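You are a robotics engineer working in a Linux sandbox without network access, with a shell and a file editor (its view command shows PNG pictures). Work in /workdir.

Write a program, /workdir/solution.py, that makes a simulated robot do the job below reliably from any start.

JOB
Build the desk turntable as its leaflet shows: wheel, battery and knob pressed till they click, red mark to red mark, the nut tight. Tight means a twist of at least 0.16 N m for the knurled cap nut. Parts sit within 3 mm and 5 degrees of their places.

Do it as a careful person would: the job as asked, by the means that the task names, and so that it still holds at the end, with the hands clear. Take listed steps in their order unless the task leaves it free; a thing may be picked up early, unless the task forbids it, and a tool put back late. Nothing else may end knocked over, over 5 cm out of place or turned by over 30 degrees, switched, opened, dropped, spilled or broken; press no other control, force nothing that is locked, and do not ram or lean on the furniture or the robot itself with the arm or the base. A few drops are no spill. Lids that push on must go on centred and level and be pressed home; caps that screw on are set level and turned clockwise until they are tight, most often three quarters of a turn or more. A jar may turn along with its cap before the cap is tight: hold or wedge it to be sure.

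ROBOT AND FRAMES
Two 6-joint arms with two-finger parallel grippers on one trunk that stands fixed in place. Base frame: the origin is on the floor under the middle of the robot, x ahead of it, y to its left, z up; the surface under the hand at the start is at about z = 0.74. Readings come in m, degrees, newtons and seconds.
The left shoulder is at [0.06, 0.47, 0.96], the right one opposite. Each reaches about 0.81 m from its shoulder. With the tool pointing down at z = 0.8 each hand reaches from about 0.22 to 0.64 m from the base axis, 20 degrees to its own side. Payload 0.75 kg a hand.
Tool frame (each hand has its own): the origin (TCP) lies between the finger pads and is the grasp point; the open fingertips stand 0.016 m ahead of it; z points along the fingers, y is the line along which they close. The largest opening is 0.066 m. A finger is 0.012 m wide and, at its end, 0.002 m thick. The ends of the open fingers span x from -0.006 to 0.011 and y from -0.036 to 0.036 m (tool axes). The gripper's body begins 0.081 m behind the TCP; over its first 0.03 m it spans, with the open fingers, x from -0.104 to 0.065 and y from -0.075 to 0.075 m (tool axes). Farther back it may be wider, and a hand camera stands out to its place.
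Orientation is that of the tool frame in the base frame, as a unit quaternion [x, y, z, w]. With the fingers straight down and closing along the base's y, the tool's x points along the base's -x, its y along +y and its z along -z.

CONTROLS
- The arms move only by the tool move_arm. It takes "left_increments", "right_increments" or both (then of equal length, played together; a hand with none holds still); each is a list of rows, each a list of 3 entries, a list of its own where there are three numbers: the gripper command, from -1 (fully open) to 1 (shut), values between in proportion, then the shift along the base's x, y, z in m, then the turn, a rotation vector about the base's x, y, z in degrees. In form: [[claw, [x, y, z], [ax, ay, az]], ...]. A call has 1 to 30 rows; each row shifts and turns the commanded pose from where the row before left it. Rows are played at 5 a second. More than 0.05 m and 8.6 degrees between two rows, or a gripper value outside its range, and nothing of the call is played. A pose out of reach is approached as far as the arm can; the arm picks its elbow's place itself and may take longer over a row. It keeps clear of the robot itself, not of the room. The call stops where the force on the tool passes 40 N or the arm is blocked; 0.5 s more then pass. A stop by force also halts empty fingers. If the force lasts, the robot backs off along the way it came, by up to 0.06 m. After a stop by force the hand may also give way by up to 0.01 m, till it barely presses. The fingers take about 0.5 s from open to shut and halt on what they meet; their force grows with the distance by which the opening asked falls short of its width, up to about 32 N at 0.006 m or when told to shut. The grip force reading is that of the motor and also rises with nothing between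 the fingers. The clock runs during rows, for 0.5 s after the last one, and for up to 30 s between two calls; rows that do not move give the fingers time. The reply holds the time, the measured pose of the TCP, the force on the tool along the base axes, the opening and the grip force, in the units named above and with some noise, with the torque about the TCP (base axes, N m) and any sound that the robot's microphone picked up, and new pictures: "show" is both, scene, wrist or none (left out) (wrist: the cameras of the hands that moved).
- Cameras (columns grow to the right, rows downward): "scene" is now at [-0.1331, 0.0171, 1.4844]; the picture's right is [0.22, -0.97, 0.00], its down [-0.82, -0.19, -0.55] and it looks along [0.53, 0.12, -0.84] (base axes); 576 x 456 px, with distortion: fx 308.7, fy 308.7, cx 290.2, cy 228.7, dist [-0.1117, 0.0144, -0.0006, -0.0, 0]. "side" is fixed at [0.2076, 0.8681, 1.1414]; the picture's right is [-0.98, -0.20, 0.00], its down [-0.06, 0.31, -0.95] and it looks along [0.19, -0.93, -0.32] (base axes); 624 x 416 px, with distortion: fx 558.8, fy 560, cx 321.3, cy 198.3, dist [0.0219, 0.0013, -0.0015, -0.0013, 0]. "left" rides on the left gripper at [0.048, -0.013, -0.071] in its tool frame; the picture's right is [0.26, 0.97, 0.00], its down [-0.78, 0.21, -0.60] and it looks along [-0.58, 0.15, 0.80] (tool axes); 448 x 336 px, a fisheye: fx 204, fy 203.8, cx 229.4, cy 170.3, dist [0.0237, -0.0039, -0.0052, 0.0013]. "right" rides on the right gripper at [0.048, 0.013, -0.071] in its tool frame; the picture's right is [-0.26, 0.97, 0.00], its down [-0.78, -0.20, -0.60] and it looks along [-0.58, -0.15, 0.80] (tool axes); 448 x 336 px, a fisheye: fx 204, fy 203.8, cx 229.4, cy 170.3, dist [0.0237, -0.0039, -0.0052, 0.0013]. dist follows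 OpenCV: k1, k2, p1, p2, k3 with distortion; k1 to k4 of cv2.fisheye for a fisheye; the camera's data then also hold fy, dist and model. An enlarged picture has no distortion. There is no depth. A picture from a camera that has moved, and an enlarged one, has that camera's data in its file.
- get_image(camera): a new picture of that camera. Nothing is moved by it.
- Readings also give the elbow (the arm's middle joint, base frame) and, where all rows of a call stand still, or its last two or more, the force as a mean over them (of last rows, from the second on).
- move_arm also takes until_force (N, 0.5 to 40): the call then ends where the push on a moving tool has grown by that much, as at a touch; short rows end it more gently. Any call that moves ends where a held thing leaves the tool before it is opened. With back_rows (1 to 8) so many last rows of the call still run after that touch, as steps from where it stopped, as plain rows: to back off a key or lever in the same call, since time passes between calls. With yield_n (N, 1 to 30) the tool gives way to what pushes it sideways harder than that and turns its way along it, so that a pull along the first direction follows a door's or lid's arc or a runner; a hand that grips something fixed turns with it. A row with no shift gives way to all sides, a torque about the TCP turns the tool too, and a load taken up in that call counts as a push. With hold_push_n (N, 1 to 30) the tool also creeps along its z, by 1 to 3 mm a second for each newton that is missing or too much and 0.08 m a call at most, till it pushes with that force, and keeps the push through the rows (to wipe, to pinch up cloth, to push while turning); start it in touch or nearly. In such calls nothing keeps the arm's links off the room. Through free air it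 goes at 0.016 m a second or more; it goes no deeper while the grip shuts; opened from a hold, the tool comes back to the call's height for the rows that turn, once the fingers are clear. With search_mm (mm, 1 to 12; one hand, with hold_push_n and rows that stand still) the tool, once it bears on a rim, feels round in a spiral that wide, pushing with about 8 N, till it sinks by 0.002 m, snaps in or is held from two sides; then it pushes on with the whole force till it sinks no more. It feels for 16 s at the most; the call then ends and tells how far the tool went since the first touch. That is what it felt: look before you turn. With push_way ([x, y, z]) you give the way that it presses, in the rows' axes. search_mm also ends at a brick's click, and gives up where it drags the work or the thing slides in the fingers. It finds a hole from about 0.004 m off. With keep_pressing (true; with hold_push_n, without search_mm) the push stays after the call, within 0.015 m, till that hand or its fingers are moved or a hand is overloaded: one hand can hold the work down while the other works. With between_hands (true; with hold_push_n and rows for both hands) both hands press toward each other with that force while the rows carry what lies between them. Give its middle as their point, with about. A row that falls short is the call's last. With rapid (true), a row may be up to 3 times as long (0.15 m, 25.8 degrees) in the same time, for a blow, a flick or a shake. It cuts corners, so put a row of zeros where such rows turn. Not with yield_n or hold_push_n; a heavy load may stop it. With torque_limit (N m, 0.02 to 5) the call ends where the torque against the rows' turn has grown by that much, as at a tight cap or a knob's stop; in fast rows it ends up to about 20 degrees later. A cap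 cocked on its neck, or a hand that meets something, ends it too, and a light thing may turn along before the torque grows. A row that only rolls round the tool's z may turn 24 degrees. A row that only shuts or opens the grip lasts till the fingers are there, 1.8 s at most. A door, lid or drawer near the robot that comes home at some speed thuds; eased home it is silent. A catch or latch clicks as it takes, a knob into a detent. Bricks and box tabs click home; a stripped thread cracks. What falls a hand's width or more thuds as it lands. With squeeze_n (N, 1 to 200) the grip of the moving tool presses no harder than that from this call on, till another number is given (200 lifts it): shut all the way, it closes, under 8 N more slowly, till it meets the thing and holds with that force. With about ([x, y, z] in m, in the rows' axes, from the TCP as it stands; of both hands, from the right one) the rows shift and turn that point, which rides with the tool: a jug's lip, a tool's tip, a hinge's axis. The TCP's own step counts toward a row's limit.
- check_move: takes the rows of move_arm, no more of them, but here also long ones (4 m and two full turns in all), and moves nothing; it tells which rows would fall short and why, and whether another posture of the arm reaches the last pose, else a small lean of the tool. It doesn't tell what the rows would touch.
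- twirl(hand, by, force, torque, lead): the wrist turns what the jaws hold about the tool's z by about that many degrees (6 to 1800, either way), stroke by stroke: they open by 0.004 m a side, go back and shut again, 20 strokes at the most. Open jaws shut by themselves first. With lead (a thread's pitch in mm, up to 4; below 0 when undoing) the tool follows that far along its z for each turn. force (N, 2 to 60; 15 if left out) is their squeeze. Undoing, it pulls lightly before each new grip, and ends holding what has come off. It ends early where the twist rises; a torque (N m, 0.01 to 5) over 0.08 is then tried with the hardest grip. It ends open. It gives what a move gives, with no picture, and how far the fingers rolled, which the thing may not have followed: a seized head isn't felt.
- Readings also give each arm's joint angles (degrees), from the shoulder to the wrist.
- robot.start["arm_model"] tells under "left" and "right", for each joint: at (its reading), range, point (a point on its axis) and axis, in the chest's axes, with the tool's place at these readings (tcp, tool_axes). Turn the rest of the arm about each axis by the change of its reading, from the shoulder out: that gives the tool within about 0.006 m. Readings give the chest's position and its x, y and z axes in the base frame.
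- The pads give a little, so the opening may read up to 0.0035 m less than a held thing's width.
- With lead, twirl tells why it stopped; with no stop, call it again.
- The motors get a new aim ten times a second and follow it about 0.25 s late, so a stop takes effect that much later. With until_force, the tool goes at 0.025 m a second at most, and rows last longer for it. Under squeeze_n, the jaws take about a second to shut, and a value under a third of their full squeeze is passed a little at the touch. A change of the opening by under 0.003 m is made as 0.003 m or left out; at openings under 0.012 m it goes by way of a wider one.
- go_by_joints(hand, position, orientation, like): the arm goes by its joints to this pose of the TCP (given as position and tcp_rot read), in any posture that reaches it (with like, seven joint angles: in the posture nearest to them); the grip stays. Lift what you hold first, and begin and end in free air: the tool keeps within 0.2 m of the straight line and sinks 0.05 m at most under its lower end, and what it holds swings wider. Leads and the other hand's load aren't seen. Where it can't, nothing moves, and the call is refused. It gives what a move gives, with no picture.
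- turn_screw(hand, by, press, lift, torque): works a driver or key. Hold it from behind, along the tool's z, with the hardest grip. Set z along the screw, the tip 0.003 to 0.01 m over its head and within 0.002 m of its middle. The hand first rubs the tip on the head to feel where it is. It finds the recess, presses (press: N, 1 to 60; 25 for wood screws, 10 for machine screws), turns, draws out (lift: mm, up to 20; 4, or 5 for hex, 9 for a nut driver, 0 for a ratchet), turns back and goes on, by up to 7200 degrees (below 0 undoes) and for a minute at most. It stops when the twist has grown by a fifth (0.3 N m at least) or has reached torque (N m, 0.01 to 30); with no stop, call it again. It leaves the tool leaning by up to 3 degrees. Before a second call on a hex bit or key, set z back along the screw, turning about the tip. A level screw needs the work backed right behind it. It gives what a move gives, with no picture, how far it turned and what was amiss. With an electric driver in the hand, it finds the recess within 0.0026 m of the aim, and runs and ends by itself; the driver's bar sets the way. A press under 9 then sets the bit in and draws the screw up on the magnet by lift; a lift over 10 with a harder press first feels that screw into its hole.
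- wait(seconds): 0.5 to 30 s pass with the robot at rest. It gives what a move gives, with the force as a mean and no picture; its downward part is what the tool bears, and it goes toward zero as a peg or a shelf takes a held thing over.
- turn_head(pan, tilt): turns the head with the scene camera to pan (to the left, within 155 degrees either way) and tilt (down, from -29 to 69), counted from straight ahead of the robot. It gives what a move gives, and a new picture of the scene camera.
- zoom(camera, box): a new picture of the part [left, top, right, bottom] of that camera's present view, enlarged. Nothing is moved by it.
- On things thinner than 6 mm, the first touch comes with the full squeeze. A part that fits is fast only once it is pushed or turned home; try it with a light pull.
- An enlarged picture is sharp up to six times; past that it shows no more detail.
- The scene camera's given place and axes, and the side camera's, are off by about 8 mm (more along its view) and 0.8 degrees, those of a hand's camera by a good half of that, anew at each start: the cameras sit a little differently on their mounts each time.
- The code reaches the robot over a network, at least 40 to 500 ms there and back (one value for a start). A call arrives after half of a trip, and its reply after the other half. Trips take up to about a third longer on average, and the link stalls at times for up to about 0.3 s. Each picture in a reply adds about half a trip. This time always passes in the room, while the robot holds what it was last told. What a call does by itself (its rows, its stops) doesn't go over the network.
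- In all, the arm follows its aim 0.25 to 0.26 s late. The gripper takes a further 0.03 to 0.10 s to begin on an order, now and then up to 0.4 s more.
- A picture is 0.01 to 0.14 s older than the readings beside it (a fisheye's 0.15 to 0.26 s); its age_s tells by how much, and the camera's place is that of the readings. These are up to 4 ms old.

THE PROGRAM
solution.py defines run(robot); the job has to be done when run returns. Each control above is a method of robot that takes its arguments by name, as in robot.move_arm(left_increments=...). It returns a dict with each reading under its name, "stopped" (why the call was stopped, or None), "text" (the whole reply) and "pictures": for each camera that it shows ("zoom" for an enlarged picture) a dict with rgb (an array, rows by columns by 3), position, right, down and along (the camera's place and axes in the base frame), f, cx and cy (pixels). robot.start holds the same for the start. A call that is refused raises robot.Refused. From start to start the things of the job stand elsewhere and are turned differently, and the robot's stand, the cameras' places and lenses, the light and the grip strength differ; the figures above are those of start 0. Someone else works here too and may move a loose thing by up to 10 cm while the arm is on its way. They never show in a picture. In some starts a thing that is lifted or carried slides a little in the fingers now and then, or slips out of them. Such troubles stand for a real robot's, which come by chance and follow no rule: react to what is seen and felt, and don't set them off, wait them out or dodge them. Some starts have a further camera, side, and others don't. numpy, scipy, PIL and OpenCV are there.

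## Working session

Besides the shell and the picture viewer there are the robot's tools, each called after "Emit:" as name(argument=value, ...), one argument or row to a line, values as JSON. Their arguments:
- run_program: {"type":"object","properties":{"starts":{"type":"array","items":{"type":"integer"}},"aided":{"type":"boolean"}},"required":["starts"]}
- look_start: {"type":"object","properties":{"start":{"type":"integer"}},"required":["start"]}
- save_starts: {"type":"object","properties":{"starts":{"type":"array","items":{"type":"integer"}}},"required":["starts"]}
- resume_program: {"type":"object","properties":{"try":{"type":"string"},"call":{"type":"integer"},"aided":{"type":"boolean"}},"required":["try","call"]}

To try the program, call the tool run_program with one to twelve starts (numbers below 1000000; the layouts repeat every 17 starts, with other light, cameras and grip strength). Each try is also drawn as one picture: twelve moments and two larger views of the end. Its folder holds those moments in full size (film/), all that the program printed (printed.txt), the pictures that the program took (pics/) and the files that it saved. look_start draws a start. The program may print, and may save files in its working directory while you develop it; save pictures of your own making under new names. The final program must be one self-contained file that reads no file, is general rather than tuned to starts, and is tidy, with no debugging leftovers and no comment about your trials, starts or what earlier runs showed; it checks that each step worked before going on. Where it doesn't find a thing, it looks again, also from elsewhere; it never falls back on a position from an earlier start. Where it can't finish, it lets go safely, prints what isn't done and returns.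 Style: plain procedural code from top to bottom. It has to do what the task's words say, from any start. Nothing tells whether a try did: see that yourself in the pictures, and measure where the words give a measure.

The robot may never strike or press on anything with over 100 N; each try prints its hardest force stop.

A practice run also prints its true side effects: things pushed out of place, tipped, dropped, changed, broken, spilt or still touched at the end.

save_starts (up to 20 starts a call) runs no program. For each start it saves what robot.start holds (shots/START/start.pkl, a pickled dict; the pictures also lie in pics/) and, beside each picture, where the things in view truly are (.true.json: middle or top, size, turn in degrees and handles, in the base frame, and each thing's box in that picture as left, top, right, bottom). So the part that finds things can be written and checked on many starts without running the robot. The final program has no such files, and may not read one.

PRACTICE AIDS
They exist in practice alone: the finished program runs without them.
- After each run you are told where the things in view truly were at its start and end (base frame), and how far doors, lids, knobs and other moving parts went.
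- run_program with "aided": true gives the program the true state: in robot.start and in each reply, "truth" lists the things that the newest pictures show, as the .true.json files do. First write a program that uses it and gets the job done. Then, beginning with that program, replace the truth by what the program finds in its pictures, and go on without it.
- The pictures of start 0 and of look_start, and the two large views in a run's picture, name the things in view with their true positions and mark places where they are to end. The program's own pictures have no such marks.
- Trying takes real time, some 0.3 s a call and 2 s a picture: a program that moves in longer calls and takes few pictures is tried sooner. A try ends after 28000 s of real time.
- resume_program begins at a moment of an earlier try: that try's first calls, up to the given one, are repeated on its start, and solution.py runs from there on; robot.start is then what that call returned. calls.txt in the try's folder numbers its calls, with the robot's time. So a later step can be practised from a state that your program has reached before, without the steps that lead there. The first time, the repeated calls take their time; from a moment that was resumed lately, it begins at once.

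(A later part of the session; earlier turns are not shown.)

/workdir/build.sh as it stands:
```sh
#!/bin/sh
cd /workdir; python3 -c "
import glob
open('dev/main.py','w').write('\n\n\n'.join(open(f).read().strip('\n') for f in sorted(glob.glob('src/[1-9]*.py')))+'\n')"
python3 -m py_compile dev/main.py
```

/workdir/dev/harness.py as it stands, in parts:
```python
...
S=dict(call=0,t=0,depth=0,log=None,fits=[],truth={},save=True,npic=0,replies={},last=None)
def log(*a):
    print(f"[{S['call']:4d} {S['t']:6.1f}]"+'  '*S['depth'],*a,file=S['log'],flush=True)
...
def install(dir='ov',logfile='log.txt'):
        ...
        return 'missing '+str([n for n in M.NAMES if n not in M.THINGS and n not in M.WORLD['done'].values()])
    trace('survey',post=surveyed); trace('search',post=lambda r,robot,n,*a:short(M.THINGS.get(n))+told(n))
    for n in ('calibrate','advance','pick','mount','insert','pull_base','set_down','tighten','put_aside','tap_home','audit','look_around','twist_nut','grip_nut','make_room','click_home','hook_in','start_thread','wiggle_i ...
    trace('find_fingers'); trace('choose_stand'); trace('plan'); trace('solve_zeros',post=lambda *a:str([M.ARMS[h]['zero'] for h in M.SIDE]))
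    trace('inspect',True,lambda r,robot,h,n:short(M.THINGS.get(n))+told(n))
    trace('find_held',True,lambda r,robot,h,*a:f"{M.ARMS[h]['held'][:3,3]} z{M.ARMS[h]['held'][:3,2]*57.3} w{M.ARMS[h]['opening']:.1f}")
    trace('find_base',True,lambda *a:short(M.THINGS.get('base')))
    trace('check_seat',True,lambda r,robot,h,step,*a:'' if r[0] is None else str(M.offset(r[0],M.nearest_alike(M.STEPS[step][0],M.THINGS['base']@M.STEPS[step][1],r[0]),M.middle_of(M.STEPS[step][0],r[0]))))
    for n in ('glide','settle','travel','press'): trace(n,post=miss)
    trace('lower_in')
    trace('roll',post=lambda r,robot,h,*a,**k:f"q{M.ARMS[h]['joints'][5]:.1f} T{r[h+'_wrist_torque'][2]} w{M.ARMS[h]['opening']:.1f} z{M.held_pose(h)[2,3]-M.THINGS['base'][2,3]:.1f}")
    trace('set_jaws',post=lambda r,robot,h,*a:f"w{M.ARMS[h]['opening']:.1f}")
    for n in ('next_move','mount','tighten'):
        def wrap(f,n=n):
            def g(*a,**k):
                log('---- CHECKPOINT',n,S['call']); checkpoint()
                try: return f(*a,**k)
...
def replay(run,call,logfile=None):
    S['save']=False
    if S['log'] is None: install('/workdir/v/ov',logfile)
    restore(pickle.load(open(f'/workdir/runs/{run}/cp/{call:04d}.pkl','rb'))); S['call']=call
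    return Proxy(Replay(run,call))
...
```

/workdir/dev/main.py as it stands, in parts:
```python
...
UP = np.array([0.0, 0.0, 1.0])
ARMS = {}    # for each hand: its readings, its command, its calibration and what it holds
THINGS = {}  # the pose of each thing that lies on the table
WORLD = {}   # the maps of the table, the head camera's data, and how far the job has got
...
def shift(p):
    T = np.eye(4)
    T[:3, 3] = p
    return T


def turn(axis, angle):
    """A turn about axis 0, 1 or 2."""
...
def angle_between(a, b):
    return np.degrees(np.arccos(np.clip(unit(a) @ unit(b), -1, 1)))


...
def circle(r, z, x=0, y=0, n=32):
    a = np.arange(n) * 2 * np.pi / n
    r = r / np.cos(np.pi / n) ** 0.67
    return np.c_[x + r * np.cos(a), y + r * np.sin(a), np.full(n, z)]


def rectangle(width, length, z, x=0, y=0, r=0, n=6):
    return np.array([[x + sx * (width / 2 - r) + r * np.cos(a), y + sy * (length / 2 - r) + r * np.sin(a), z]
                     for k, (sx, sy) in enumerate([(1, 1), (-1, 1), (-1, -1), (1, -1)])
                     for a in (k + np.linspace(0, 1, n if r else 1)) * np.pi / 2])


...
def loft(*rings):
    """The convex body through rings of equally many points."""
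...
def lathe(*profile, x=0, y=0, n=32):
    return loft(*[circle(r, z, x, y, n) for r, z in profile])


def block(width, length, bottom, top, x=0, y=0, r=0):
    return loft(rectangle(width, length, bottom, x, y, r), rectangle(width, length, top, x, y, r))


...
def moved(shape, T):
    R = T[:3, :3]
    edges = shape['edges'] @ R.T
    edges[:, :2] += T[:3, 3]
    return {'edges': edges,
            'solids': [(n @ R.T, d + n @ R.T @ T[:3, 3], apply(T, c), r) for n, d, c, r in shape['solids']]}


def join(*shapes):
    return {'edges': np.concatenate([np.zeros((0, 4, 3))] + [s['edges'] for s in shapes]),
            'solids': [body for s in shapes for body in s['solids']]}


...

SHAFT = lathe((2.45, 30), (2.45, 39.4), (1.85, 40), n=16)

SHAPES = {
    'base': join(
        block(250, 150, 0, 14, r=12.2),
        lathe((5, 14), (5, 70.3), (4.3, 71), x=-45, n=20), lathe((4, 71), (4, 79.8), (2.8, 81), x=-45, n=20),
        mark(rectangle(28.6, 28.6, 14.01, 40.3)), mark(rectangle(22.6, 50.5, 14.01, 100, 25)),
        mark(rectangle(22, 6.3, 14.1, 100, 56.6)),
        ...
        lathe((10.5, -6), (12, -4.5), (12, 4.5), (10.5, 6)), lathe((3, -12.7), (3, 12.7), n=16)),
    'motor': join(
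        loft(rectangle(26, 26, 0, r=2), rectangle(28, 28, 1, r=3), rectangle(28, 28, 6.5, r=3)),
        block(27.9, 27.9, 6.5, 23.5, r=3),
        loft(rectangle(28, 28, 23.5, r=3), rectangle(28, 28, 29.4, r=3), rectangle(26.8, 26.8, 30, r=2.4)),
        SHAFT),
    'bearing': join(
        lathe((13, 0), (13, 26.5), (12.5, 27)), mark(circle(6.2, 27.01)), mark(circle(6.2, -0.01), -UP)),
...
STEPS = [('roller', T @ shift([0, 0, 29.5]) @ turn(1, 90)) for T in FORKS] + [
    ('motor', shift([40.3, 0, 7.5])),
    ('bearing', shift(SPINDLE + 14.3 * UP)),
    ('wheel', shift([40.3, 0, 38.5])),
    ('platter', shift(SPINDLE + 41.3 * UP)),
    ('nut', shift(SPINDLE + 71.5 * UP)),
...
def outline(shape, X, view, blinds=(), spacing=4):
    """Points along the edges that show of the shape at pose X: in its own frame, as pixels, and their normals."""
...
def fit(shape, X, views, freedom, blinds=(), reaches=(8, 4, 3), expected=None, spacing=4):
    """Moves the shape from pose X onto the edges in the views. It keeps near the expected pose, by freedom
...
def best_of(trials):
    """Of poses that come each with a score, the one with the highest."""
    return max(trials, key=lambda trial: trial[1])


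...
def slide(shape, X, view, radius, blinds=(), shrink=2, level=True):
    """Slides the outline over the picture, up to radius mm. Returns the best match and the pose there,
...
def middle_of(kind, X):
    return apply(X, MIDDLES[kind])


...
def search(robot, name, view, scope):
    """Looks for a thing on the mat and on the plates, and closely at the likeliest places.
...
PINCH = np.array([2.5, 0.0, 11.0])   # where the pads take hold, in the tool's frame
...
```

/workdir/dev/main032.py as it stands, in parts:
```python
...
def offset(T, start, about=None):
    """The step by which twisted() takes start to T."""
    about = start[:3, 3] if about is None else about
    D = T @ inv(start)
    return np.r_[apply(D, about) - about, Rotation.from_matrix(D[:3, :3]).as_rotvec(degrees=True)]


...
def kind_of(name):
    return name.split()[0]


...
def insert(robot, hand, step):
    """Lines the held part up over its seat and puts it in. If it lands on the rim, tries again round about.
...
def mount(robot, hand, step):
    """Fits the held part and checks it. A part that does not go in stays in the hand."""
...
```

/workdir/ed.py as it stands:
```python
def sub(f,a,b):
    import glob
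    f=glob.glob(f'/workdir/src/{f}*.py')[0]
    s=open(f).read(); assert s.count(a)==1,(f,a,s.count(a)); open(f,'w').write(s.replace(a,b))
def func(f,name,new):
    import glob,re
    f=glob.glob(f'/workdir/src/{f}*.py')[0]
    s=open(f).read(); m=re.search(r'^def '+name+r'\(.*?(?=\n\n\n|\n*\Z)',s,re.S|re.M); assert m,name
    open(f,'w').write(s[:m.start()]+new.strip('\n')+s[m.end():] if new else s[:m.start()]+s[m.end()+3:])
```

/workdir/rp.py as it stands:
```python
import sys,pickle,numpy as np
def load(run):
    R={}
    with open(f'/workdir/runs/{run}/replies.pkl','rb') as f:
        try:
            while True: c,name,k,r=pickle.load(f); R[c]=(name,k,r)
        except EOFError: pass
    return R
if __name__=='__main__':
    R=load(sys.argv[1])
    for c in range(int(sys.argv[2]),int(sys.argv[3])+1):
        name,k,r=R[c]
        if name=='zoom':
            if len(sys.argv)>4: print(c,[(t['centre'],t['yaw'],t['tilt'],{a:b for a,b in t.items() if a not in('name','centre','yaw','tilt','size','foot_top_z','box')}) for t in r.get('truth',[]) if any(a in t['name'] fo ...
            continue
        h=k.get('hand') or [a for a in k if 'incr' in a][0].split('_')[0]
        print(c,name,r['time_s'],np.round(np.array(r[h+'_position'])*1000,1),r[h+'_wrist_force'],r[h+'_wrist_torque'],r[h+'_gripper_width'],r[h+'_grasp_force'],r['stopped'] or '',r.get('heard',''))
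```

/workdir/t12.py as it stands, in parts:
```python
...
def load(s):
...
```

View /workdir/v/a.png

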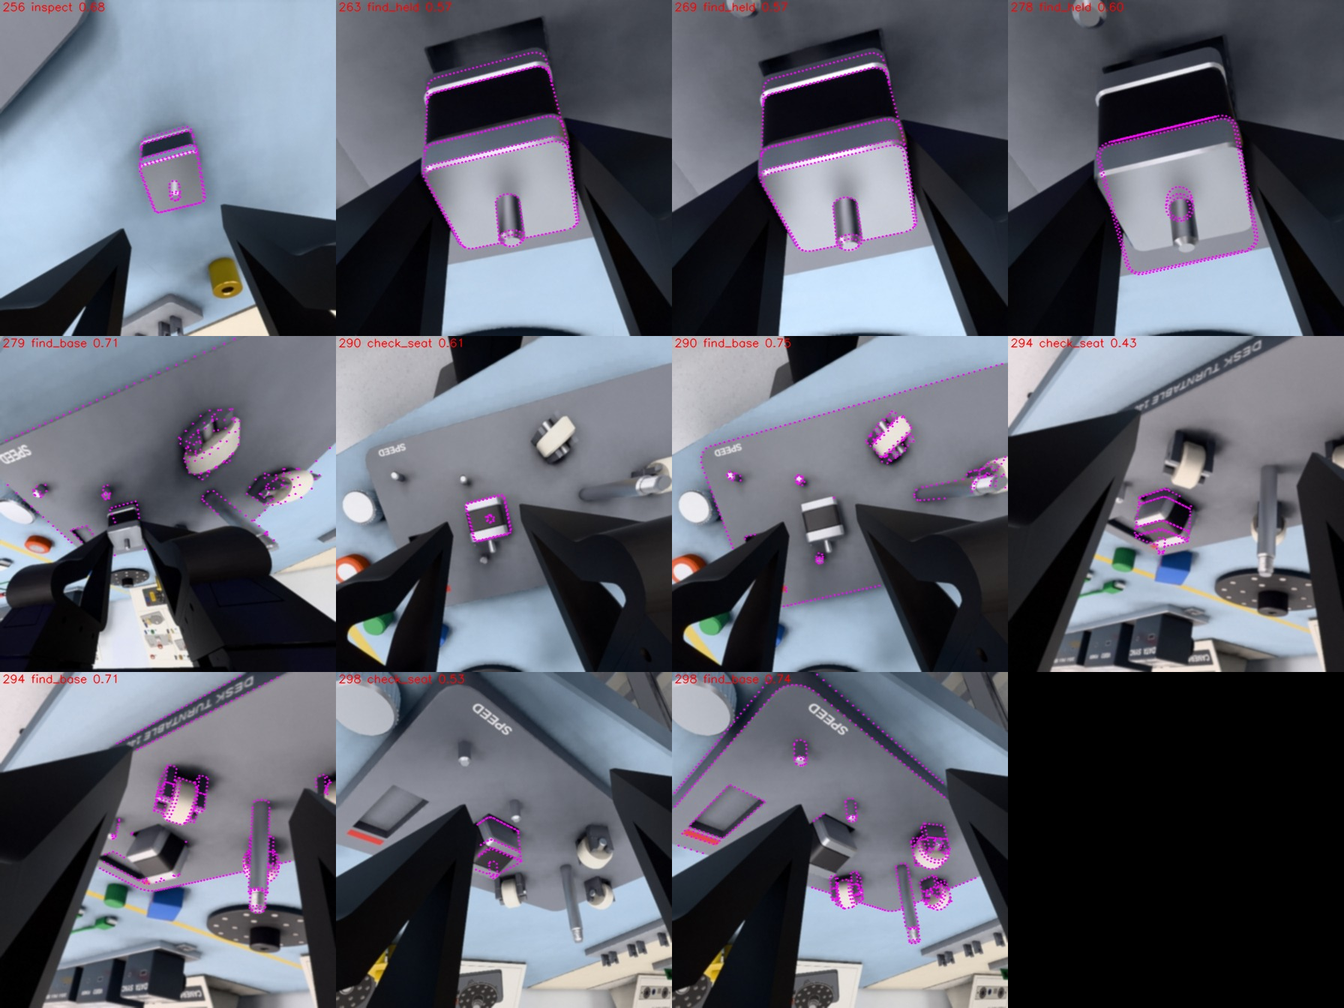

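```bash
cd /workdir; W=170 ./lg 033_start120 100 140 'choose|advance|pull|= search' | head -20;  W=200 ./lg 033_start120 340 548 'advance|pull_base|choose|= plan|inspect bat|search bat|examine|set_down|= pick|= survey' | cut -c1-190 | head -50
```

```text
109 advance 
114 choose_stand -> <340.0,15.0,740.2 t0.1 y-78> 
114 advance roller 3 0 <340.0,15.0,740.2 t0.1 y-78> .
127 advance 
131 choose_stand -> <340.0,15.0,741.2 t0.9 y-78> 
131 pull_base <340.0,15.0,741.2 t0.9 y-78>
350 advance 
354 choose_stand -> <385.0,-75.0,739.0 t0.1 y-40> 
354 pull_base <385.0,-75.0,739.0 t0.1 y-40>
363 pull_base 
368 advance nut 7
377 set_down <388.0,86.0,740.0 t0.0 y0>
381 set_down 
381 advance 
385 advance nut 7
394 set_down <470.0,-248.0,740.0 t0.0 y0>
398 set_down 
398 advance 
402 advance nut 7
476 advance 
481 advance guard 8
499 advance 
503 advance knob 9
525 advance 
529 advance battery 10
531 inspect battery -> 1.16 [[0.81]] <592.6,-137.0,770.1 t0.3 y-180>
531 advance 
535 examine battery
537 inspect battery -> 1.27 [[0.83]] <593.4,-135.2,770.1 t0.4 y179>
537 examine 
543 examine battery
545 inspect battery -> 1.32 [[0.83]] <593.2,-135.4,770.1 t0.3 y179>
545 examine 
```

```bash
cd /workdir; W=260 ./lg 033_start120 0 114 'advance [a-z]|= pick|inspect bat|search bat|choose' | cut -c1-230 | head -20; cd runs/033_start120/ov; /workdir/mo 2 0.8 0531* 0537*; python3 - <<'E'
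import cv2,glob,numpy as np
a=cv2.imread('/workdir/v/a.png'); f=sorted(glob.glob('053*survey*'))[-1]; b=cv2.imread(f); b=cv2.resize(b,None,fx=a.shape[1]/b.shape[1],fy=a.shape[1]/b.shape[1]); cv2.imwrite('/workdir/v/a.png',np.r_[a,b])
E
```

```text
81 choose_stand -> <340.0,15.0,740.2 t0.1 y-78> 
81 advance guard 8 <340.0,15.0,740.2 t0.1 y-78> .
97 choose_stand -> <340.0,15.0,740.2 t0.1 y-78> 
97 advance battery 10 <340.0,15.0,740.2 t0.1 y-78> .
99 inspect battery -> 1.87 [[0.79]] <327.5,-124.4,751.3 t89.0 y155>
114 choose_stand -> <340.0,15.0,740.2 t0.1 y-78> 
114 advance roller 3 0 <340.0,15.0,740.2 t0.1 y-78> .
```

View /workdir/v/a.png

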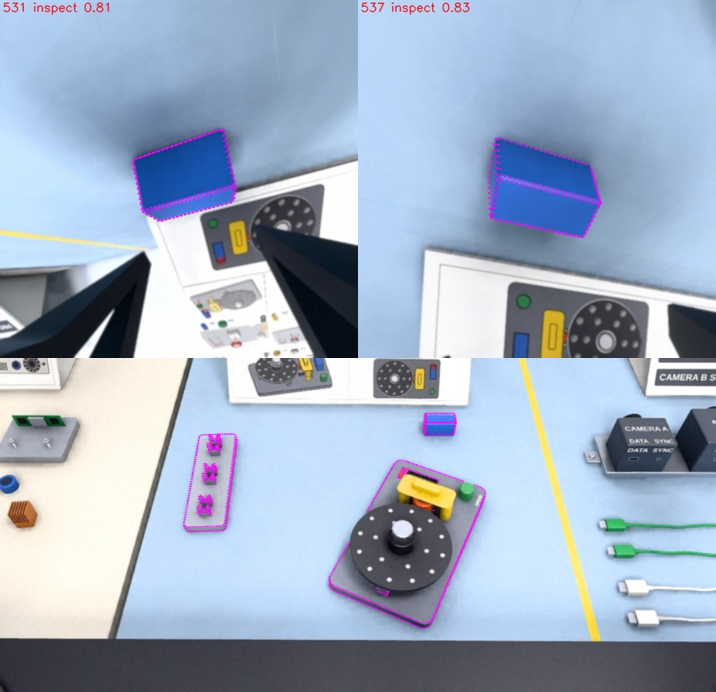

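```bash
cd /workdir; W=200 ./lg 033_start114 140 240 '= pick|inspect rol|search rol|= survey|plan rol|set_jaws|settle' | cut -c1-170 | head -34; W=200 ./lg 033_start114 480 512 '= pick|inspect rol|search roller.*<|= survey|set_jaws|settle' | cut -c1-170; ls runs/033_start114/ov | grep inspect | tr '\n' ' '
```

```text
145 plan roller 1 -> {hand=left width=24 pick=<385.4,197.9,763.1 t0.4 y67> put=<337.8,82.4,781.0 t0.1 y111> place=None cost=0.03} 
145 plan roller 2 -> {hand=left width=24 pick=<417.7,251.4,763.1 t0.3 y-152> put=<337.8,82.4,781.0 t0.1 y111> place=None cost=0.03} 
145 plan roller 3 -> {hand=left width=24 pick=<542.0,231.3,763.1 t0.6 y107> put=<337.8,82.4,781.0 t0.1 y111> place=None cost=0.04} 
145 plan roller 2 None -> {hand=left width=24 pick=<417.7,251.4,763.1 t0.3 y-152> put=<337.8,82.4,781.0 t0.1 y111> place=None cost=0.03} 
147 inspect roller 2 [[0.79, 0.91]] None
177 plan roller 1 -> {hand=left width=24 pick=<385.4,197.9,763.1 t0.4 y67> put=<337.8,82.4,781.0 t0.1 y111> place=None cost=0.03} 
177 plan roller 3 -> {hand=left width=24 pick=<542.0,231.3,763.1 t0.6 y107> put=<337.8,82.4,781.0 t0.1 y111> place=None cost=0.04} 
177 plan roller 2 -> {hand=left width=24 pick=<504.8,281.5,759.4 t31.8 y-96> put=<336.7,85.2,781.3 t14.9 y111> place=None cost=0.94} 
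177 plan roller 1 None -> {hand=left width=24 pick=<385.4,197.9,763.1 t0.4 y67> put=<337.8,82.4,781.0 t0.1 y111> place=None cost=0.03} 
180 inspect roller 1 -> 2.80 [[0.88, 0.73, 0.81]] <387.2,200.4,754.3 t89.6 y-112>
181 settle err[-1. -0. -0.3 0.1 0. 0.1] F[ 1.9 -0.7 3.1]
182 settle err[-0.3 -0.6 -0.7 -0.1 0. 0.1] F[-1.5 -0.6 2.9]
183 set_jaws 0 5 w22.6
192 settle err[ 0. -0. -0.4 0. -0. 0. ] F[-0.7 2.2 2.1]
197 set_jaws 37.00 4 w36.6
203 plan roller 3 -> {hand=left width=24 pick=<541.6,232.7,763.3 t6.9 y107> put=<407.0,30.8,779.6 t7.6 y172> place=None cost=0.63} 
203 plan roller 2 -> {hand=left width=24 pick=<504.8,281.5,759.4 t31.8 y-96> put=<405.5,31.0,779.7 t15.1 y172> place=None cost=0.96} 
203 plan roller 3 None -> {hand=left width=24 pick=<541.6,232.7,763.3 t6.9 y107> put=<407.0,30.8,779.6 t7.6 y172> place=None cost=0.63} 
205 inspect roller 3 -> 1.11 [[0.78, 0.84]] <542.4,234.1,752.4 t89.7 y-80>
206 settle err[-0.1 -0.1 -2. -0.1 0.1 0.1] F[0. 0. 1.7]
208 settle err[-1.9 -1.4 -1.1 0. -0. -0.2] F[-4.9 1.4 -1.3]
209 set_jaws 0 5 w22.6
215 settle err[ 0.2 0.1 -0.4 0.1 -0. 0.2] F[ 5.6 -9.2 -3.4]
220 set_jaws 37.00 4 w36.6
226 plan roller 2 -> {hand=left width=24 pick=<504.8,281.5,759.4 t31.8 y-96> put=<325.5,0.2,780.0 t15.0 y52> place=None cost=0.99} 
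226 plan roller 2 None -> {hand=left width=24 pick=<504.8,281.5,759.4 t31.8 y-96> put=<325.5,0.2,780.0 t15.0 y52> place=None cost=0.99} 
228 inspect roller 2 [[0.91, 0.46]] None
499 inspect roller 2 [[0.88, 0.46]] None
0069_inspect.jpg 0084_inspect.jpg 0101_inspect.jpg 0116_inspect.jpg 0132_inspect.jpg 0147_inspect.jpg 0180_inspect.jpg 0205_inspect.jpg 0228_inspect.jpg 0499_inspect.jpg 0992_inspect.jpg 1020_inspect.jpg 1044_inspect.jpg 1244_inspect.jpg 1341_inspect.jpg 1798_inspect.jpg 1830_inspect.jpg 
```

```bash
cd /workdir/runs/033_start114/ov; /workdir/mo 4 0.7 0147_insp* 0228_insp* 0499_insp* 0992_insp*; python3 - <<'E'
import cv2,glob,numpy as np
a=cv2.imread('/workdir/v/a.png'); o=[a]
for p in ('01[67]*survey*','02[34]*survey*'):
    f=sorted(glob.glob(p))[0]; b=cv2.imread(f)[40:300,:628]; o.append(b)
b=np.hstack(o[1:]); b=cv2.resize(b,(a.shape[1],int(b.shape[0]*a.shape[1]/b.shape[1])))
cv2.imwrite('/workdir/v/a.png',np.r_[a,b])
E
cd /workdir; python3 rp.py 033_start114 140 150 roller | grep '^[0-9]* \[' | cut -c1-250;  python3 rp.py 033_start114 226 229 roller | grep '^[0-9]* \[' | cut -c1-250
```

```text
143 [([0.386, 0.203, 0.752], 67.0, 0, {}), ([0.541, 0.237, 0.752], -74.0, 0, {}), ([0.415, 0.253, 0.752], 29.0, 0, {})]
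144 [([0.386, 0.203, 0.752], 67.0, 0, {}), ([0.541, 0.237, 0.752], -74.0, 0, {}), ([0.415, 0.253, 0.752], 29.0, 0, {})]
145 [([0.386, 0.203, 0.752], 67.0, 0, {}), ([0.541, 0.237, 0.752], -74.0, 0, {}), ([0.415, 0.253, 0.752], 29.0, 0, {})]
147 [([0.386, 0.203, 0.752], 67.0, 0, {}), ([0.541, 0.237, 0.752], -74.0, 0, {}), ([0.504, 0.278, 0.749], -88.0, 118, {}), ([0.523, 0.185, 0.756], -90.0, 0, {})]
150 [([0.386, 0.203, 0.752], 67.0, 0, {}), ([0.541, 0.237, 0.752], -74.0, 0, {}), ([0.504, 0.278, 0.749], -88.0, 118, {})]
226 [([0.337, 0.087, 0.77], 112.0, 0, {}), ([0.405, 0.034, 0.77], -8.0, 2, {}), ([0.504, 0.278, 0.749], -88.0, 118, {})]
228 [([0.337, 0.087, 0.77], 112.0, 0, {}), ([0.405, 0.034, 0.77], -8.0, 2, {}), ([0.504, 0.278, 0.749], -88.0, 118, {}), ([0.523, 0.185, 0.756], -90.0, 0, {})]Traceback (most recent call last):
  File "<stdin>", line 4, in <module>
IndexError: list index out of range
```

View /workdir/v/a.png

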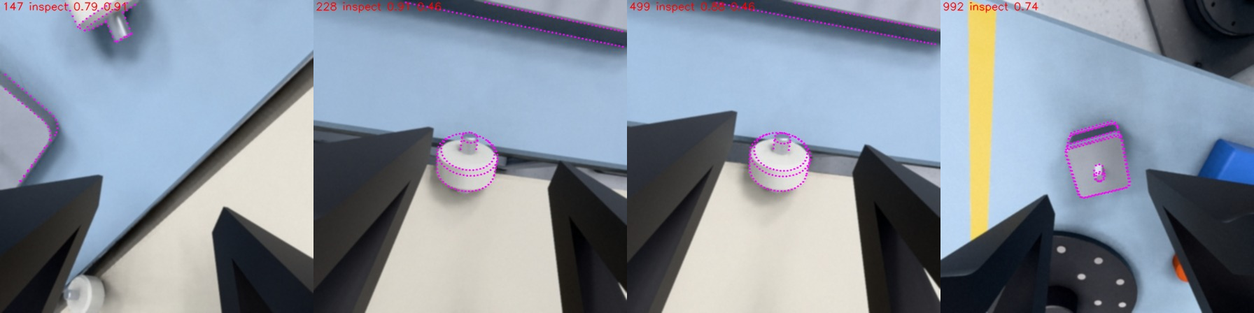

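```bash
cd /workdir
cat > held_data.py <<'E'
"""Replays all mounts of runs; saves every find_held's and check_seat's view + state for offline tuning."""
import sys,re,glob,pickle,os,copy
sys.path.insert(0,'dev'); import harness as H, main as M, numpy as np
out=[]
def slim(v): return {k:(x.astype('f2') if k=='image' else x) for k,x in v.items() if isinstance(k,str)}
for run in sorted(sum([glob.glob(f'runs/{p}*') for p in sys.argv[2:]],[])):
    run=os.path.basename(run); L=open(f'runs/{run}/log.txt').read()
    H.S['save']=False; H.S['log']=H.S['log'] or open('/dev/null','w')
    for call,hand,step in re.findall(r'CHECKPOINT mount (\d+)\n.*mount (\w+) (\d+)',L):
        if M.STEPS[int(step)][0] not in sys.argv[1].split(',') and sys.argv[1]!='all': continue
        r=H.replay(run,int(call))
        if not hasattr(M,'_fh'):
            M._fh=M.find_held; M._cs=M.check_seat; M._look=M.look
            def look(*a): v=M._look(*a); M._v=v; return v
            M.look=look
            def fh(robot,hand,*a,**k):
                before=M.ARMS[hand]['held'].copy(); M._v=None; res=M._fh(robot,hand,*a,**k)
                if M._v is not None: out.append(dict(t='held',run=run,call=H.S['call'],kind=M.kind_of(M.ARMS[hand]['part']),view=slim(M._v),before=before,after=M.ARMS[hand]['held'].copy(),ok=res,truth=copy.deepcopy(H.S['truth'])))
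                return res
            def cs(robot,hand,step):
                res=M._cs(robot,hand,step)
                out.append(dict(t='seat',run=run,call=H.S['call'],step=step,view=slim(M._v),base=M.THINGS['base'].copy(),done=dict(M.WORLD['done']),res=res,truth=copy.deepcopy(H.S['truth'])))
                return res
            M.find_held=fh; M.check_seat=cs
        try: M.mount(r,hand,int(step))
        except (StopIteration,KeyError,RuntimeError) as e: pass
pickle.dump(out,open('v/data_%s.pkl'%sys.argv[1].replace(',','_'),'wb')); print(len(out))
E
sed -i "s/^    for n in ('glide','settle','travel','press'): trace(n,post=miss)/    for n in ('glide','settle','travel','press'): trace(n,post=miss)/" dev/harness.py
time python3 held_data.py motor 027 029 031 033 2>&1 | tail -3
```

```text
105
real	0m14.583s
user	0m12.324s
sys	0m0.759s
```

```bash
cd /workdir; cat > t40.py <<'E'
import sys,pickle; sys.path.insert(0,'dev'); import main as M, numpy as np
from main import *
np.set_printoptions(precision=2,suppress=True,linewidth=200)
D=pickle.load(open('v/data_motor.pkl','rb'))
R=[]
for d in D:
    v=d['view']; v['image']=v['image'].astype('f4')
    tr=[t for n,ts in d['truth'].items() if 'motor' in n for t in ts]
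    if d['t']=='seat':
        X,ok=d['res']; place=d['base']@STEPS[3][1]; blinds=moved(SHAPES['base'],d['base'])['solids']
        Y=place if X is None else X
        body=moved(block(28,28,0,29.4),Y)['solids']+blinds
        n=len(outline(SHAFT,Y,v,body,2)[0]); qs=fit(SHAFT,Y,[v],[1]*6,body,(4,3),spacing=2)[1]
        q=fit(SHAPES['motor'],Y,[v],(1,1,5,4,4,4),blinds,(3,))[1]
        R.append((round(q,2),round(qs,2),n,ok,tr[0]['tilt'],round(tr[0]['centre'][2]*1000),d['run'][:3]+d['run'][9:],d['call']))
for r in sorted(R,key=lambda r:r[1])[:16]: print(*r)
print(np.sort([r[0] for r in R if r[3]])[:10])
E
python3 t40.py; time python3 held_data.py roller,bearing,wheel,platter 031 033 2>&1 | tail -3;  python3 held_data.py guard,knob,battery 031 033 2>&1 | tail -3
```

```text
0.61 0.0 35 False 71 767 033121 290
0.53 0.27 40 True 71 767 033121 298
0.8 0.42 34 True 0 768 033116 288
0.43 0.42 38 False 71 767 033121 294
0.73 0.45 36 True 0 768 02781 286
0.79 0.46 35 True 0 768 02972 295
0.76 0.52 34 True 0 768 03198 259
0.82 0.56 35 True 0 768 03192 293
0.74 0.57 35 True 0 768 03197 237
0.78 0.59 35 True 0 768 033112 268
0.81 0.59 27 True 0 768 033113 247
0.83 0.6 35 True 0 768 02775 276
0.76 0.6 35 True 0 768 02783 296
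0.78 0.62 35 True 0 768 02773 229
0.79 0.62 34 True 0 768 033117 264
0.76 0.63 34 True 0 768 033114 1014
[0.53 0.73 0.73 0.74 0.76 0.76 0.76 0.76 0.77 0.77]
296
107
real	0m37.571s
user	0m32.398s
sys	0m1.746s
```

```bash
cd /workdir; python3 - <<'E'
import re,glob,collections,numpy as np
np.set_printoptions(precision=2,suppress=True,linewidth=200)
K=['roller']*3+'motor bearing wheel platter nut guard knob battery'.split()
C=collections.defaultdict(list)
for f in sorted(glob.glob('runs/02[79]*/log.txt')+glob.glob('runs/03[13]*/log.txt')):
    aud=False
    for l in open(f):
        if re.search(r'\] +audit',l): aud=True
        if '= audit' in l: aud=False
        if m:=re.search(r'= check_seat \w+ (\d+) .*(True|False)\) \[\[(.*?)\]\]',l): C[K[int(m[1])],aud,m[2]].append(float(m[3].split(',')[-1]))
for k in sorted(C): print(k,len(C[k]),np.sort(C[k])[:7],np.median(C[k]).round(2))
E
cat > t41.py <<'E'
import sys,pickle,glob; sys.path.insert(0,'dev'); import main as M, numpy as np
from main import *
np.set_printoptions(precision=2,suppress=True,linewidth=200)
for f in glob.glob('v/data_*.pkl'):
  for d in pickle.load(open(f,'rb')):
    if d['t']!='held': continue
    v=d['view']; v['image']=v['image'].astype('f4'); kind=d['kind']
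    A,B=v['tool']@d['before'],v['tool']@d['after']
    ang=angle_between(A[:3,2],B[:3,2]); dist=norm(middle_of(kind,A)-middle_of(kind,B))
    if ang>9 or dist>5 or not d['ok']:
        X0,q0=fit(SHAPES[kind],A,[v],(3,3,3,5,5,5),(),(12,12,6,4,3),A,spacing=6); q1=fit(SHAPES[kind],B,[v],(3,3,3,5,5,5),(),(3,),spacing=6)[1]
        tr=[t['tilt'] for n,ts in d['truth'].items() if kind in n and 'holder' not in n and (kind=='guard' or 'guard' not in n) for t in ts if norm(np.array(t['centre'])*1000-middle_of(kind,B))<20]
        print(d['run'][:3]+d['run'][9:],d['call'],kind,'ang %.0f d %.1f q0 %.2f n%d q1 %.2f n%d'%(ang,dist,q0,len(outline(SHAPES[kind],X0,v)[0]),q1,len(outline(SHAPES[kind],B,v)[0])),'tilt %.0f'%angle_between(B[:3,2],UP),tr,d['ok'])
E
python3 t41.py
```

```text
('bearing', False, 'True') 40 [0.79 0.79 0.81 0.82 0.82 0.83 0.83] 0.84
('bearing', True, 'True') 40 [0.83 0.83 0.83 0.83 0.83 0.84 0.84] 0.86
('guard', False, 'True') 37 [0.76 0.79 0.79 0.81 0.81 0.85 0.85] 0.89
('guard', True, 'True') 36 [0.66 0.67 0.69 0.69 0.71 0.71 0.72] 0.75
('knob', False, 'False') 2 [0.78 0.8 ] 0.79
('motor', False, 'False') 2 [0.61 0.8 ] 0.7
('motor', False, 'True') 38 [0.74 0.75 0.75 0.76 0.77 0.77 0.77] 0.8
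('motor', True, 'False') 17 [0.27 0.27 0.27 0.34 0.35 0.35 0.36] 0.38
('motor', True, 'True') 2 [0.53 0.79] 0.66
('platter', False, 'True') 38 [0.82 0.84 0.84 0.85 0.85 0.86 0.87] 0.89
('platter', True, 'False') 2 [0.27 0.29] 0.28
('roller', False, 'False') 2 [0.56 0.59] 0.57
('roller', False, 'True') 126 [0.56 0.58 0.58 0.59 0.59 0.6  0.6 ] 0.7
('roller', True, 'False') 55 [0.   0.   0.   0.   0.   0.   0.29] 0.34
('roller', True, 'True') 122 [0.44 0.48 0.61 0.63 0.63 0.64 0.67] 0.79
('wheel', False, 'False') 3 [0.32 0.32 0.34] 0.32
('wheel', True, 'False') 2 [0.33 0.49] 0.41
033122 336 bearing ang 0 d 12.1 q0 0.13 n503 q1 0.86 n419 tilt 0 [0] True
03188 466 guard ang 1 d 5.1 q0 0.86 n232 q1 0.86 n232 tilt 1 [1] True
02768 317 motor ang 13 d 8.4 q0 0.49 n623 q1 0.66 n526 tilt 13 [1] True
033121 278 motor ang 39 d 4.6 q0 0.54 n593 q1 0.59 n572 tilt 40 [2] True
```

```bash
cd /workdir; python3 st.py 031 033 | sed -n '/^held/,/^base/p;/^pecks/,$p'; cat > t42.py <<'E'
import sys,pickle,glob; sys.path.insert(0,'dev'); import main as M, numpy as np, cv2
from main import *
D=[d for d in pickle.load(open('v/data_motor.pkl','rb')) if d['t']=='held']
ims=[]
for d in D:
    if (d['run'][9:],d['call']) in (('68',317),('121',269)):
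        v=d['view']; v['image']=v['image'].astype('f4'); X=v['tool']@d['before']; X=fit(SHAPES['motor'],X,[v],(3,3,3,5,5,5),(),(12,12,6,4,3),X,spacing=6)[0]
        im=(255*(np.clip(v['image'],0,255)/255)**0.55).astype('u1'); im=cv2.resize(im,None,fx=1.5,fy=1.5,interpolation=cv2.INTER_CUBIC)
        for u in outline(SHAPES['motor'],X,v,(),9)[1]: cv2.circle(im,tuple(((u+0.5)*1.5*16-8).astype(int)),16,(255,0,255),-1,cv2.LINE_AA,4)
        ims.append(im)
cv2.imwrite('v/a.png',np.hstack(ims)[...,::-1])
E
python3 t42.py
```

```text
held
  guard 42 [0.67 0.68 0.7  0.71 0.72 0.73] 0.8
  battery 56 [0.56 0.58 0.63 0.63 0.65 0.65] 0.76
  roller 104 [0.22 0.28 0.28 0.32 0.35 0.66] 0.82
  motor 56 [0.56 0.57 0.57 0.57 0.58 0.6 ] 0.745
  bearing 34 [0.78 0.82 0.82 0.82 0.83 0.83] 0.845
  wheel 50 [0.58 0.59 0.6  0.64 0.64 0.65] 0.77
  platter 26 [0.65 0.73 0.74 0.74 0.75 0.75] 0.78
  nut 201 [0.58 0.64 0.66 0.66 0.68 0.68] 0.77
  knob 45 [0.73 0.78 0.79 0.79 0.79 0.79] 0.83
base [0.57 0.57 0.6  0.6  0.61 0.61 0.61 0.61 0.62 0.62] 0.73
pecks
  roller {1: 64, 2: 6, 3: 1}
  motor {1: 12, 2: 11, 3: 1}
  bearing {1: 18, 2: 6}
  wheel {1: 12, 2: 10, 3: 2}
  platter {1: 18, 2: 4}
  nut {1: 22}
  guard {1: 18, 2: 4}
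  knob {1: 10, 2: 12}
  battery {1: 19, 2: 2}
```

View /workdir/v/a.png

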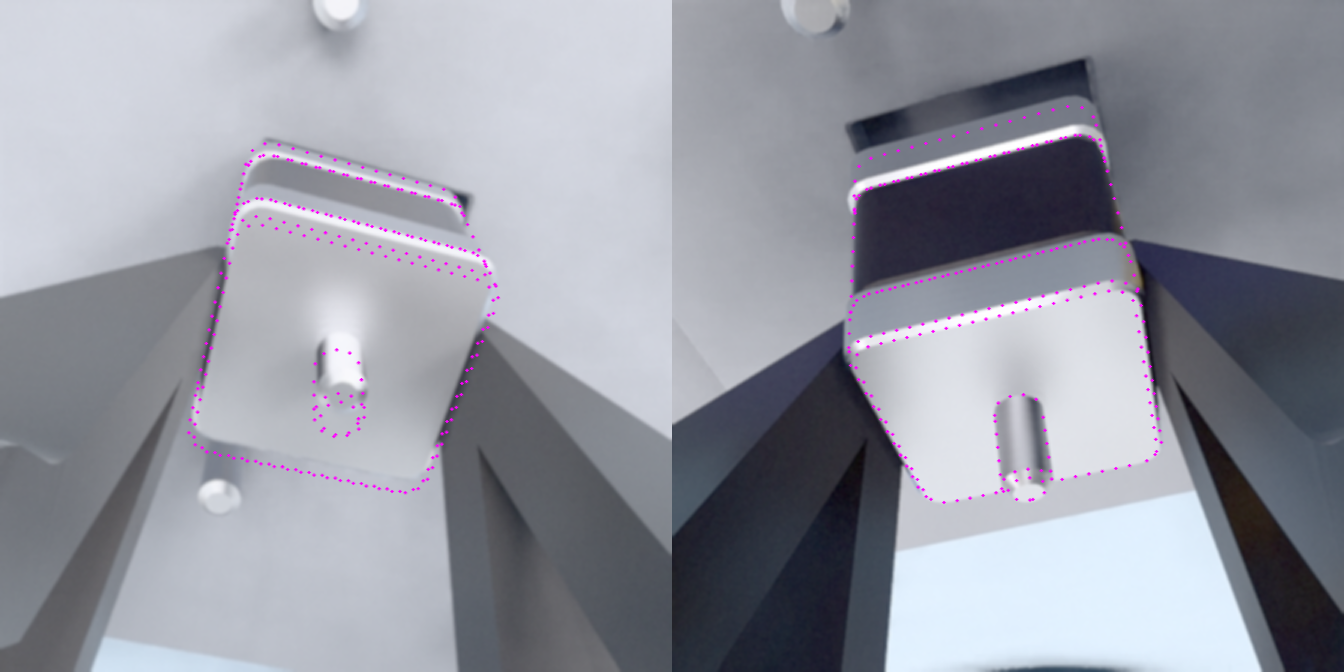

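```bash
cd /workdir; cat > t43.py <<'E'
import sys,pickle,glob; sys.path.insert(0,'dev'); import main as M, numpy as np, cv2
from main import *
D=[d for d in pickle.load(open('v/data_motor.pkl','rb')) if d['t']=='held' and (d['run'][9:],d['call']) not in (('68',317),('121',278))]
seen=set(); D=[d for d in D if not (d['run'] in seen or seen.add(d['run']))][::2]
for d in D: d['view']['image']=d['view']['image'].astype('f4'); d['X']=d['view']['tool']@d['after']
def cap(z0,z1,p):
    c,r=p['c'],p['r']; return loft(rectangle(28-2*c,28-2*c,z0,r=r-c),rectangle(28,28,z0+c,r=r),rectangle(28,28,z1-c,r=r),rectangle(28-2*c,28-2*c,z1,r=r-c))
def model(p):
    return join(cap(p['z0'],p['h1'],p),block(p['wb'],p['wb'],p['h1'],p['h2'],r=p['rb']),cap(p['h2'],30,p),lathe((p['rs'],30),(p['rs'],p['top']-p['cs']),(p['rs']-p['cs'],p['top']),n=16))
def score(S): return np.mean([fit(S,d['X'],[d['view']],(3,3,3,5,5,5),(),(10,6,4,3),spacing=6)[1] for d in D])
print(len(D),'old',score(SHAPES['motor']))
p=dict(c=0.6,r=3,z0=0,h1=6.5,h2=23.5,wb=27.2,rb=3,rs=2.45,top=40,cs=0.6); best=score(model(p)); print(best)
for st in (0.6,0.3,0.15,0.15):
    for k in p:
        for s in (st,-st):
            s*=0.5 if k in('c','rs','cs') else 1
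            while True:
                q={**p,k:p[k]+s}
                if q['c']<0.1 or q['cs']<0.1: break
                sc=score(model(q))
                if sc>best+0.001: p,best=q,sc
                else: break
    print(round(best,3),{k:round(v,2) for k,v in p.items()},flush=True)
E
time python3 t43.py
```

```text
20 old 0.705271576126186
0.6832993031654669
0.754 {'c': 0.6, 'r': 3, 'z0': 0, 'h1': 7.1, 'h2': 22.3, 'wb': 27.2, 'rb': 3, 'rs': 2.45, 'top': 39.4, 'cs': 0.3}
0.781 {'c': 0.6, 'r': 3, 'z0': 0.3, 'h1': 7.1, 'h2': 22.0, 'wb': 26.9, 'rb': 3, 'rs': 2.45, 'top': 39.4, 'cs': 0.45}
0.794 {'c': 0.6, 'r': 3.15, 'z0': 0.6, 'h1': 7.1, 'h2': 22.0, 'wb': 26.9, 'rb': 3, 'rs': 2.45, 'top': 39.4, 'cs': 0.45}
0.794 {'c': 0.6, 'r': 3.15, 'z0': 0.6, 'h1': 7.1, 'h2': 22.0, 'wb': 26.9, 'rb': 3, 'rs': 2.45, 'top': 39.4, 'cs': 0.45}
real	0m22.710s
user	0m22.794s
sys	0m0.076s
```

```bash
cd /workdir; python3 - <<'E'
import pickle
D=pickle.load(open('v/data_motor.pkl','rb'))
print([t for n,ts in D[0]['truth'].items() if 'motor' in n for t in ts])
E
python3 - <<'E'
s=open('/workdir/t43.py').read()
s=s.replace("def cap(","""S=[d for d in pickle.load(open('v/data_motor.pkl','rb')) if d['t']=='seat' and d['res'][1] and d['run'][9:]!='121'][::3]
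for d in S: d['view']['image']=d['view']['image'].astype('f4'); d['b']=moved(SHAPES['base'],d['base'])['solids']
def seats(M_): return np.array([[q,*offset(X,d['base']@STEPS[3][1])[:3]] for d in S for X,q in [fit(M_,d['res'][0],[d['view']],(1,1,5,4,4,4),d['b'],(4,3,3))]]).mean(0).round(2)
def cap(""")
s=s.replace("cap(p['h2'],30,p)","cap(p['h2'],p['H'],p)").replace("(p['rs'],30)","(p['rs'],p['H'])").replace("z0=0,h1=6.5,h2=23.5,wb=27.2","H=30,h1=7,h2=22,wb=27").replace("p['z0']","0").replace("top=40,","").replace("p['top']","40")
s=s.replace("print(len(D),'old',score(SHAPES['motor']))","print(len(D),'old',score(SHAPES['motor']),seats(SHAPES['motor']))").replace("flush=True","seats(model(p)),flush=True")
open('/workdir/t43.py','w').write(s)
E
python3 t43.py
```

```text
[{'name': 'stepper motor', 'centre': [0.392, 0.013, 0.777], 'size': [0.028, 0.028, 0.04], 'yaw': 37.0, 'tilt': 1, 'foot_top_z': [0.757, 0.797]}]
20 old 0.705271576126186 [ 0.8   0.52 -0.17 -0.15]
0.7559574018764212
0.78 {'c': 0.6, 'r': 3, 'H': 30, 'h1': 7, 'h2': 22, 'wb': 27, 'rb': 3, 'rs': 2.45, 'cs': 0.9} [ 0.78  0.36 -0.25 -0.19]
0.801 {'c': 0.6, 'r': 3, 'H': 30, 'h1': 6.7, 'h2': 22.3, 'wb': 27, 'rb': 3, 'rs': 2.45, 'cs': 1.05} [ 0.79  0.12 -0.42  0.06]
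0.807 {'c': 0.6, 'r': 3.15, 'H': 30, 'h1': 6.7, 'h2': 22.3, 'wb': 26.85, 'rb': 2.85, 'rs': 2.45, 'cs': 1.05} [ 0.79 -0.03 -0.41  0.13]
0.812 {'c': 0.6, 'r': 3.15, 'H': 29.85, 'h1': 6.7, 'h2': 22.3, 'wb': 26.85, 'rb': 2.85, 'rs': 2.45, 'cs': 1.05} [ 0.78  0.24 -0.33  0.12]
```

```bash
cd /workdir; python3 - <<'E'
from ed import *
sub(2,"""SHAFT = lathe((2.45, 30), (2.45, 39.4), (1.85, 40), n=16)
""","""def cap_shape(bottom, top):
    \"\"\"One of the motor's two end plates.\"\"\"
    return loft(*[rectangle(28 - 2 * inset, 28 - 2 * inset, z, r=3.1 - inset)
                  for inset, z in ((0.6, bottom), (0, bottom + 0.6), (0, top - 0.6), (0.6, top))])


SHAFT = lathe((2.45, 30), (2.45, 39), (1.45, 40), n=16)
""")
sub(2,"""    'motor': join(
        loft(rectangle(26, 26, 0, r=2), rectangle(28, 28, 1, r=3), rectangle(28, 28, 6.5, r=3)),
        block(27.9, 27.9, 6.5, 23.5, r=3),
        loft(rectangle(28, 28, 23.5, r=3), rectangle(28, 28, 29.4, r=3), rectangle(26.8, 26.8, 30, r=2.4)),
        SHAFT),
""","""    'motor': join(
        cap_shape(0, 6.7), block(26.9, 26.9, 6.7, 22.3, r=2.9), cap_shape(22.3, 30), SHAFT),
""")
E
./build.sh; cat > t44.py <<'E'
import sys,pickle,glob,collections,time; sys.path.insert(0,'dev'); import main as M, numpy as np
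from main import *
def old(kind,view,held):
    trials=[]
    for swing in (0,15,-15,30,-30):
        X=view['tool']@shift(PINCH)@turn(1,swing)@shift(-PINCH)@held
        for start,reach in ((X,12),(slide(SHAPES[kind],X,view,8,shrink=5,level=False)[1],24)):
            trials.append(fit(SHAPES[kind],start,[view],(3,3,3,5,5,5),(),(reach,12,6,4,3),X,spacing=6))
        X,q=best_of(trials)
        if q>0.55: break
    return X,q
def new(kind,view,held):
    trials=[]; last=view['tool']@held
    for swing,depth in ((0,0),(0,5),(0,-5),(15,0),(-15,0),(30,0),(-30,0),(0,10)):
        X=view['tool']@shift(PINCH+depth*UP)@turn(1,swing)@shift(-PINCH)@held
        for start,reach in ((X,12),(slide(SHAPES[kind],X,view,8,shrink=5,level=False)[1],24)):
            Y,q=fit(SHAPES[kind],start,[view],(3,3,3,5,5,5),(),(reach,12,6,4,3),X,spacing=6)
            trials.append((Y,q-min(angle_between(Y[:3,2],last[:3,2])/150,0.1)))
        X,q=best_of(trials)
        if q>TH: break
    return X,q
rng=np.random.default_rng(0); res=collections.defaultdict(list)
part=int(sys.argv[1]); TH=float(sys.argv[2])
for f in glob.glob('v/data_*.pkl'):
  D=[d for d in pickle.load(open(f,'rb')) if d['t']=='held' and d['ok'] and (d['run'][9:],d['call']) not in (('68',317),('121',278))]
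  for d in D[part::4]:
    v=d['view']; v['image']=v['image'].astype('f4'); kind=d['kind']
    ref=fit(SHAPES[kind],v['tool']@d['after'],[v],(3,3,3,5,5,5),(),(10,6,4,3),spacing=6)[0]; held=inv(v['tool'])@ref
    for mode,(sl,sw) in dict(slide=(7,3),swing=(2,25)).items():
        P=shift(PINCH+[rng.uniform(-sl,sl)/2,0,-rng.uniform(0,sl)])@turn(1,rng.uniform(-sw,sw))@shift(-PINCH)
        for name,fn in (('old',old),('new',new)):
            t=time.process_time(); X,q=fn(kind,v,P@held); ok=angle_between(X[:3,2],ref[:3,2])<2.5 and norm(middle_of(kind,X)-middle_of(kind,ref))<1.5
            res[kind,mode,name].append((ok,time.process_time()-t))
for kind in sorted({k[0] for k in res}): print(kind,len(res[kind,'slide','old']),*[f"{m}-{n} bad {sum(not r[0] for r in res[kind,m,n])} ({np.mean([r[1] for r in res[kind,m,n]]):.2f}s)" for m in('slide','swing') for n in('old','new')])
E
(python3 t44.py 0 0.7 > v/o0 2>&1 & python3 t44.py 2 0.7 > v/o1 2>&1; wait); cat v/o0; echo; cat v/o1
```

```text
battery 6 slide-old bad 1 (0.03s) slide-new bad 0 (0.03s) swing-old bad 0 (0.04s) swing-new bad 0 (0.09s)
bearing 11 slide-old bad 0 (0.03s) slide-new bad 0 (0.03s) swing-old bad 0 (0.04s) swing-new bad 0 (0.06s)
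guard 10 slide-old bad 0 (0.03s) slide-new bad 0 (0.04s) swing-old bad 3 (0.03s) swing-new bad 0 (0.10s)
knob 5 slide-old bad 0 (0.02s) slide-new bad 0 (0.02s) swing-old bad 0 (0.04s) swing-new bad 0 (0.08s)
motor 16 slide-old bad 0 (0.04s) slide-new bad 1 (0.04s) swing-old bad 2 (0.06s) swing-new bad 1 (0.12s)
platter 6 slide-old bad 0 (0.02s) slide-new bad 0 (0.02s) swing-old bad 0 (0.04s) swing-new bad 0 (0.07s)
roller 20 slide-old bad 0 (0.03s) slide-new bad 0 (0.03s) swing-old bad 0 (0.05s) swing-new bad 0 (0.09s)
wheel 7 slide-old bad 0 (0.04s) slide-new bad 0 (0.09s) swing-old bad 0 (0.06s) swing-new bad 0 (0.15s)

battery 6 slide-old bad 1 (0.03s) slide-new bad 0 (0.03s) swing-old bad 1 (0.04s) swing-new bad 0 (0.13s)
bearing 2 slide-old bad 0 (0.03s) slide-new bad 0 (0.03s) swing-old bad 0 (0.05s) swing-new bad 0 (0.08s)
guard 4 slide-old bad 0 (0.02s) slide-new bad 0 (0.02s) swing-old bad 0 (0.03s) swing-new bad 0 (0.08s)
knob 11 slide-old bad 0 (0.02s) slide-new bad 0 (0.02s) swing-old bad 1 (0.05s) swing-new bad 1 (0.06s)
motor 16 slide-old bad 1 (0.04s) slide-new bad 0 (0.04s) swing-old bad 4 (0.06s) swing-new bad 1 (0.12s)
platter 6 slide-old bad 1 (0.03s) slide-new bad 0 (0.04s) swing-old bad 1 (0.05s) swing-new bad 1 (0.11s)
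roller 22 slide-old bad 1 (0.03s) slide-new bad 0 (0.03s) swing-old bad 0 (0.04s) swing-new bad 0 (0.07s)
wheel 13 slide-old bad 0 (0.03s) slide-new bad 0 (0.07s) swing-old bad 0 (0.05s) swing-new bad 0 (0.14s)
```

```bash
cd /workdir; sed -i "s/for name,fn in (('old',old),('new',new))/for name,fn in (('new',new),)/; s/for n in('old','new')/for n in('new',)/; s/'slide','old'\]/'slide','new']/" t44.py; (python3 t44.py 0 1 > v/o0 2>&1 & python3 t44.py 2 1 > v/o1 2>&1; wait); cat v/o0 v/o1 | grep -v "bad 0.*bad 0"; head -1 v/o0
```

```text
motor 16 slide-new bad 1 (0.28s) swing-new bad 1 (0.28s)
knob 11 slide-new bad 0 (0.18s) swing-new bad 1 (0.18s)
motor 16 slide-new bad 0 (0.28s) swing-new bad 1 (0.27s)
platter 6 slide-new bad 0 (0.16s) swing-new bad 1 (0.15s)
battery 6 slide-new bad 0 (0.22s) swing-new bad 0 (0.22s)
```

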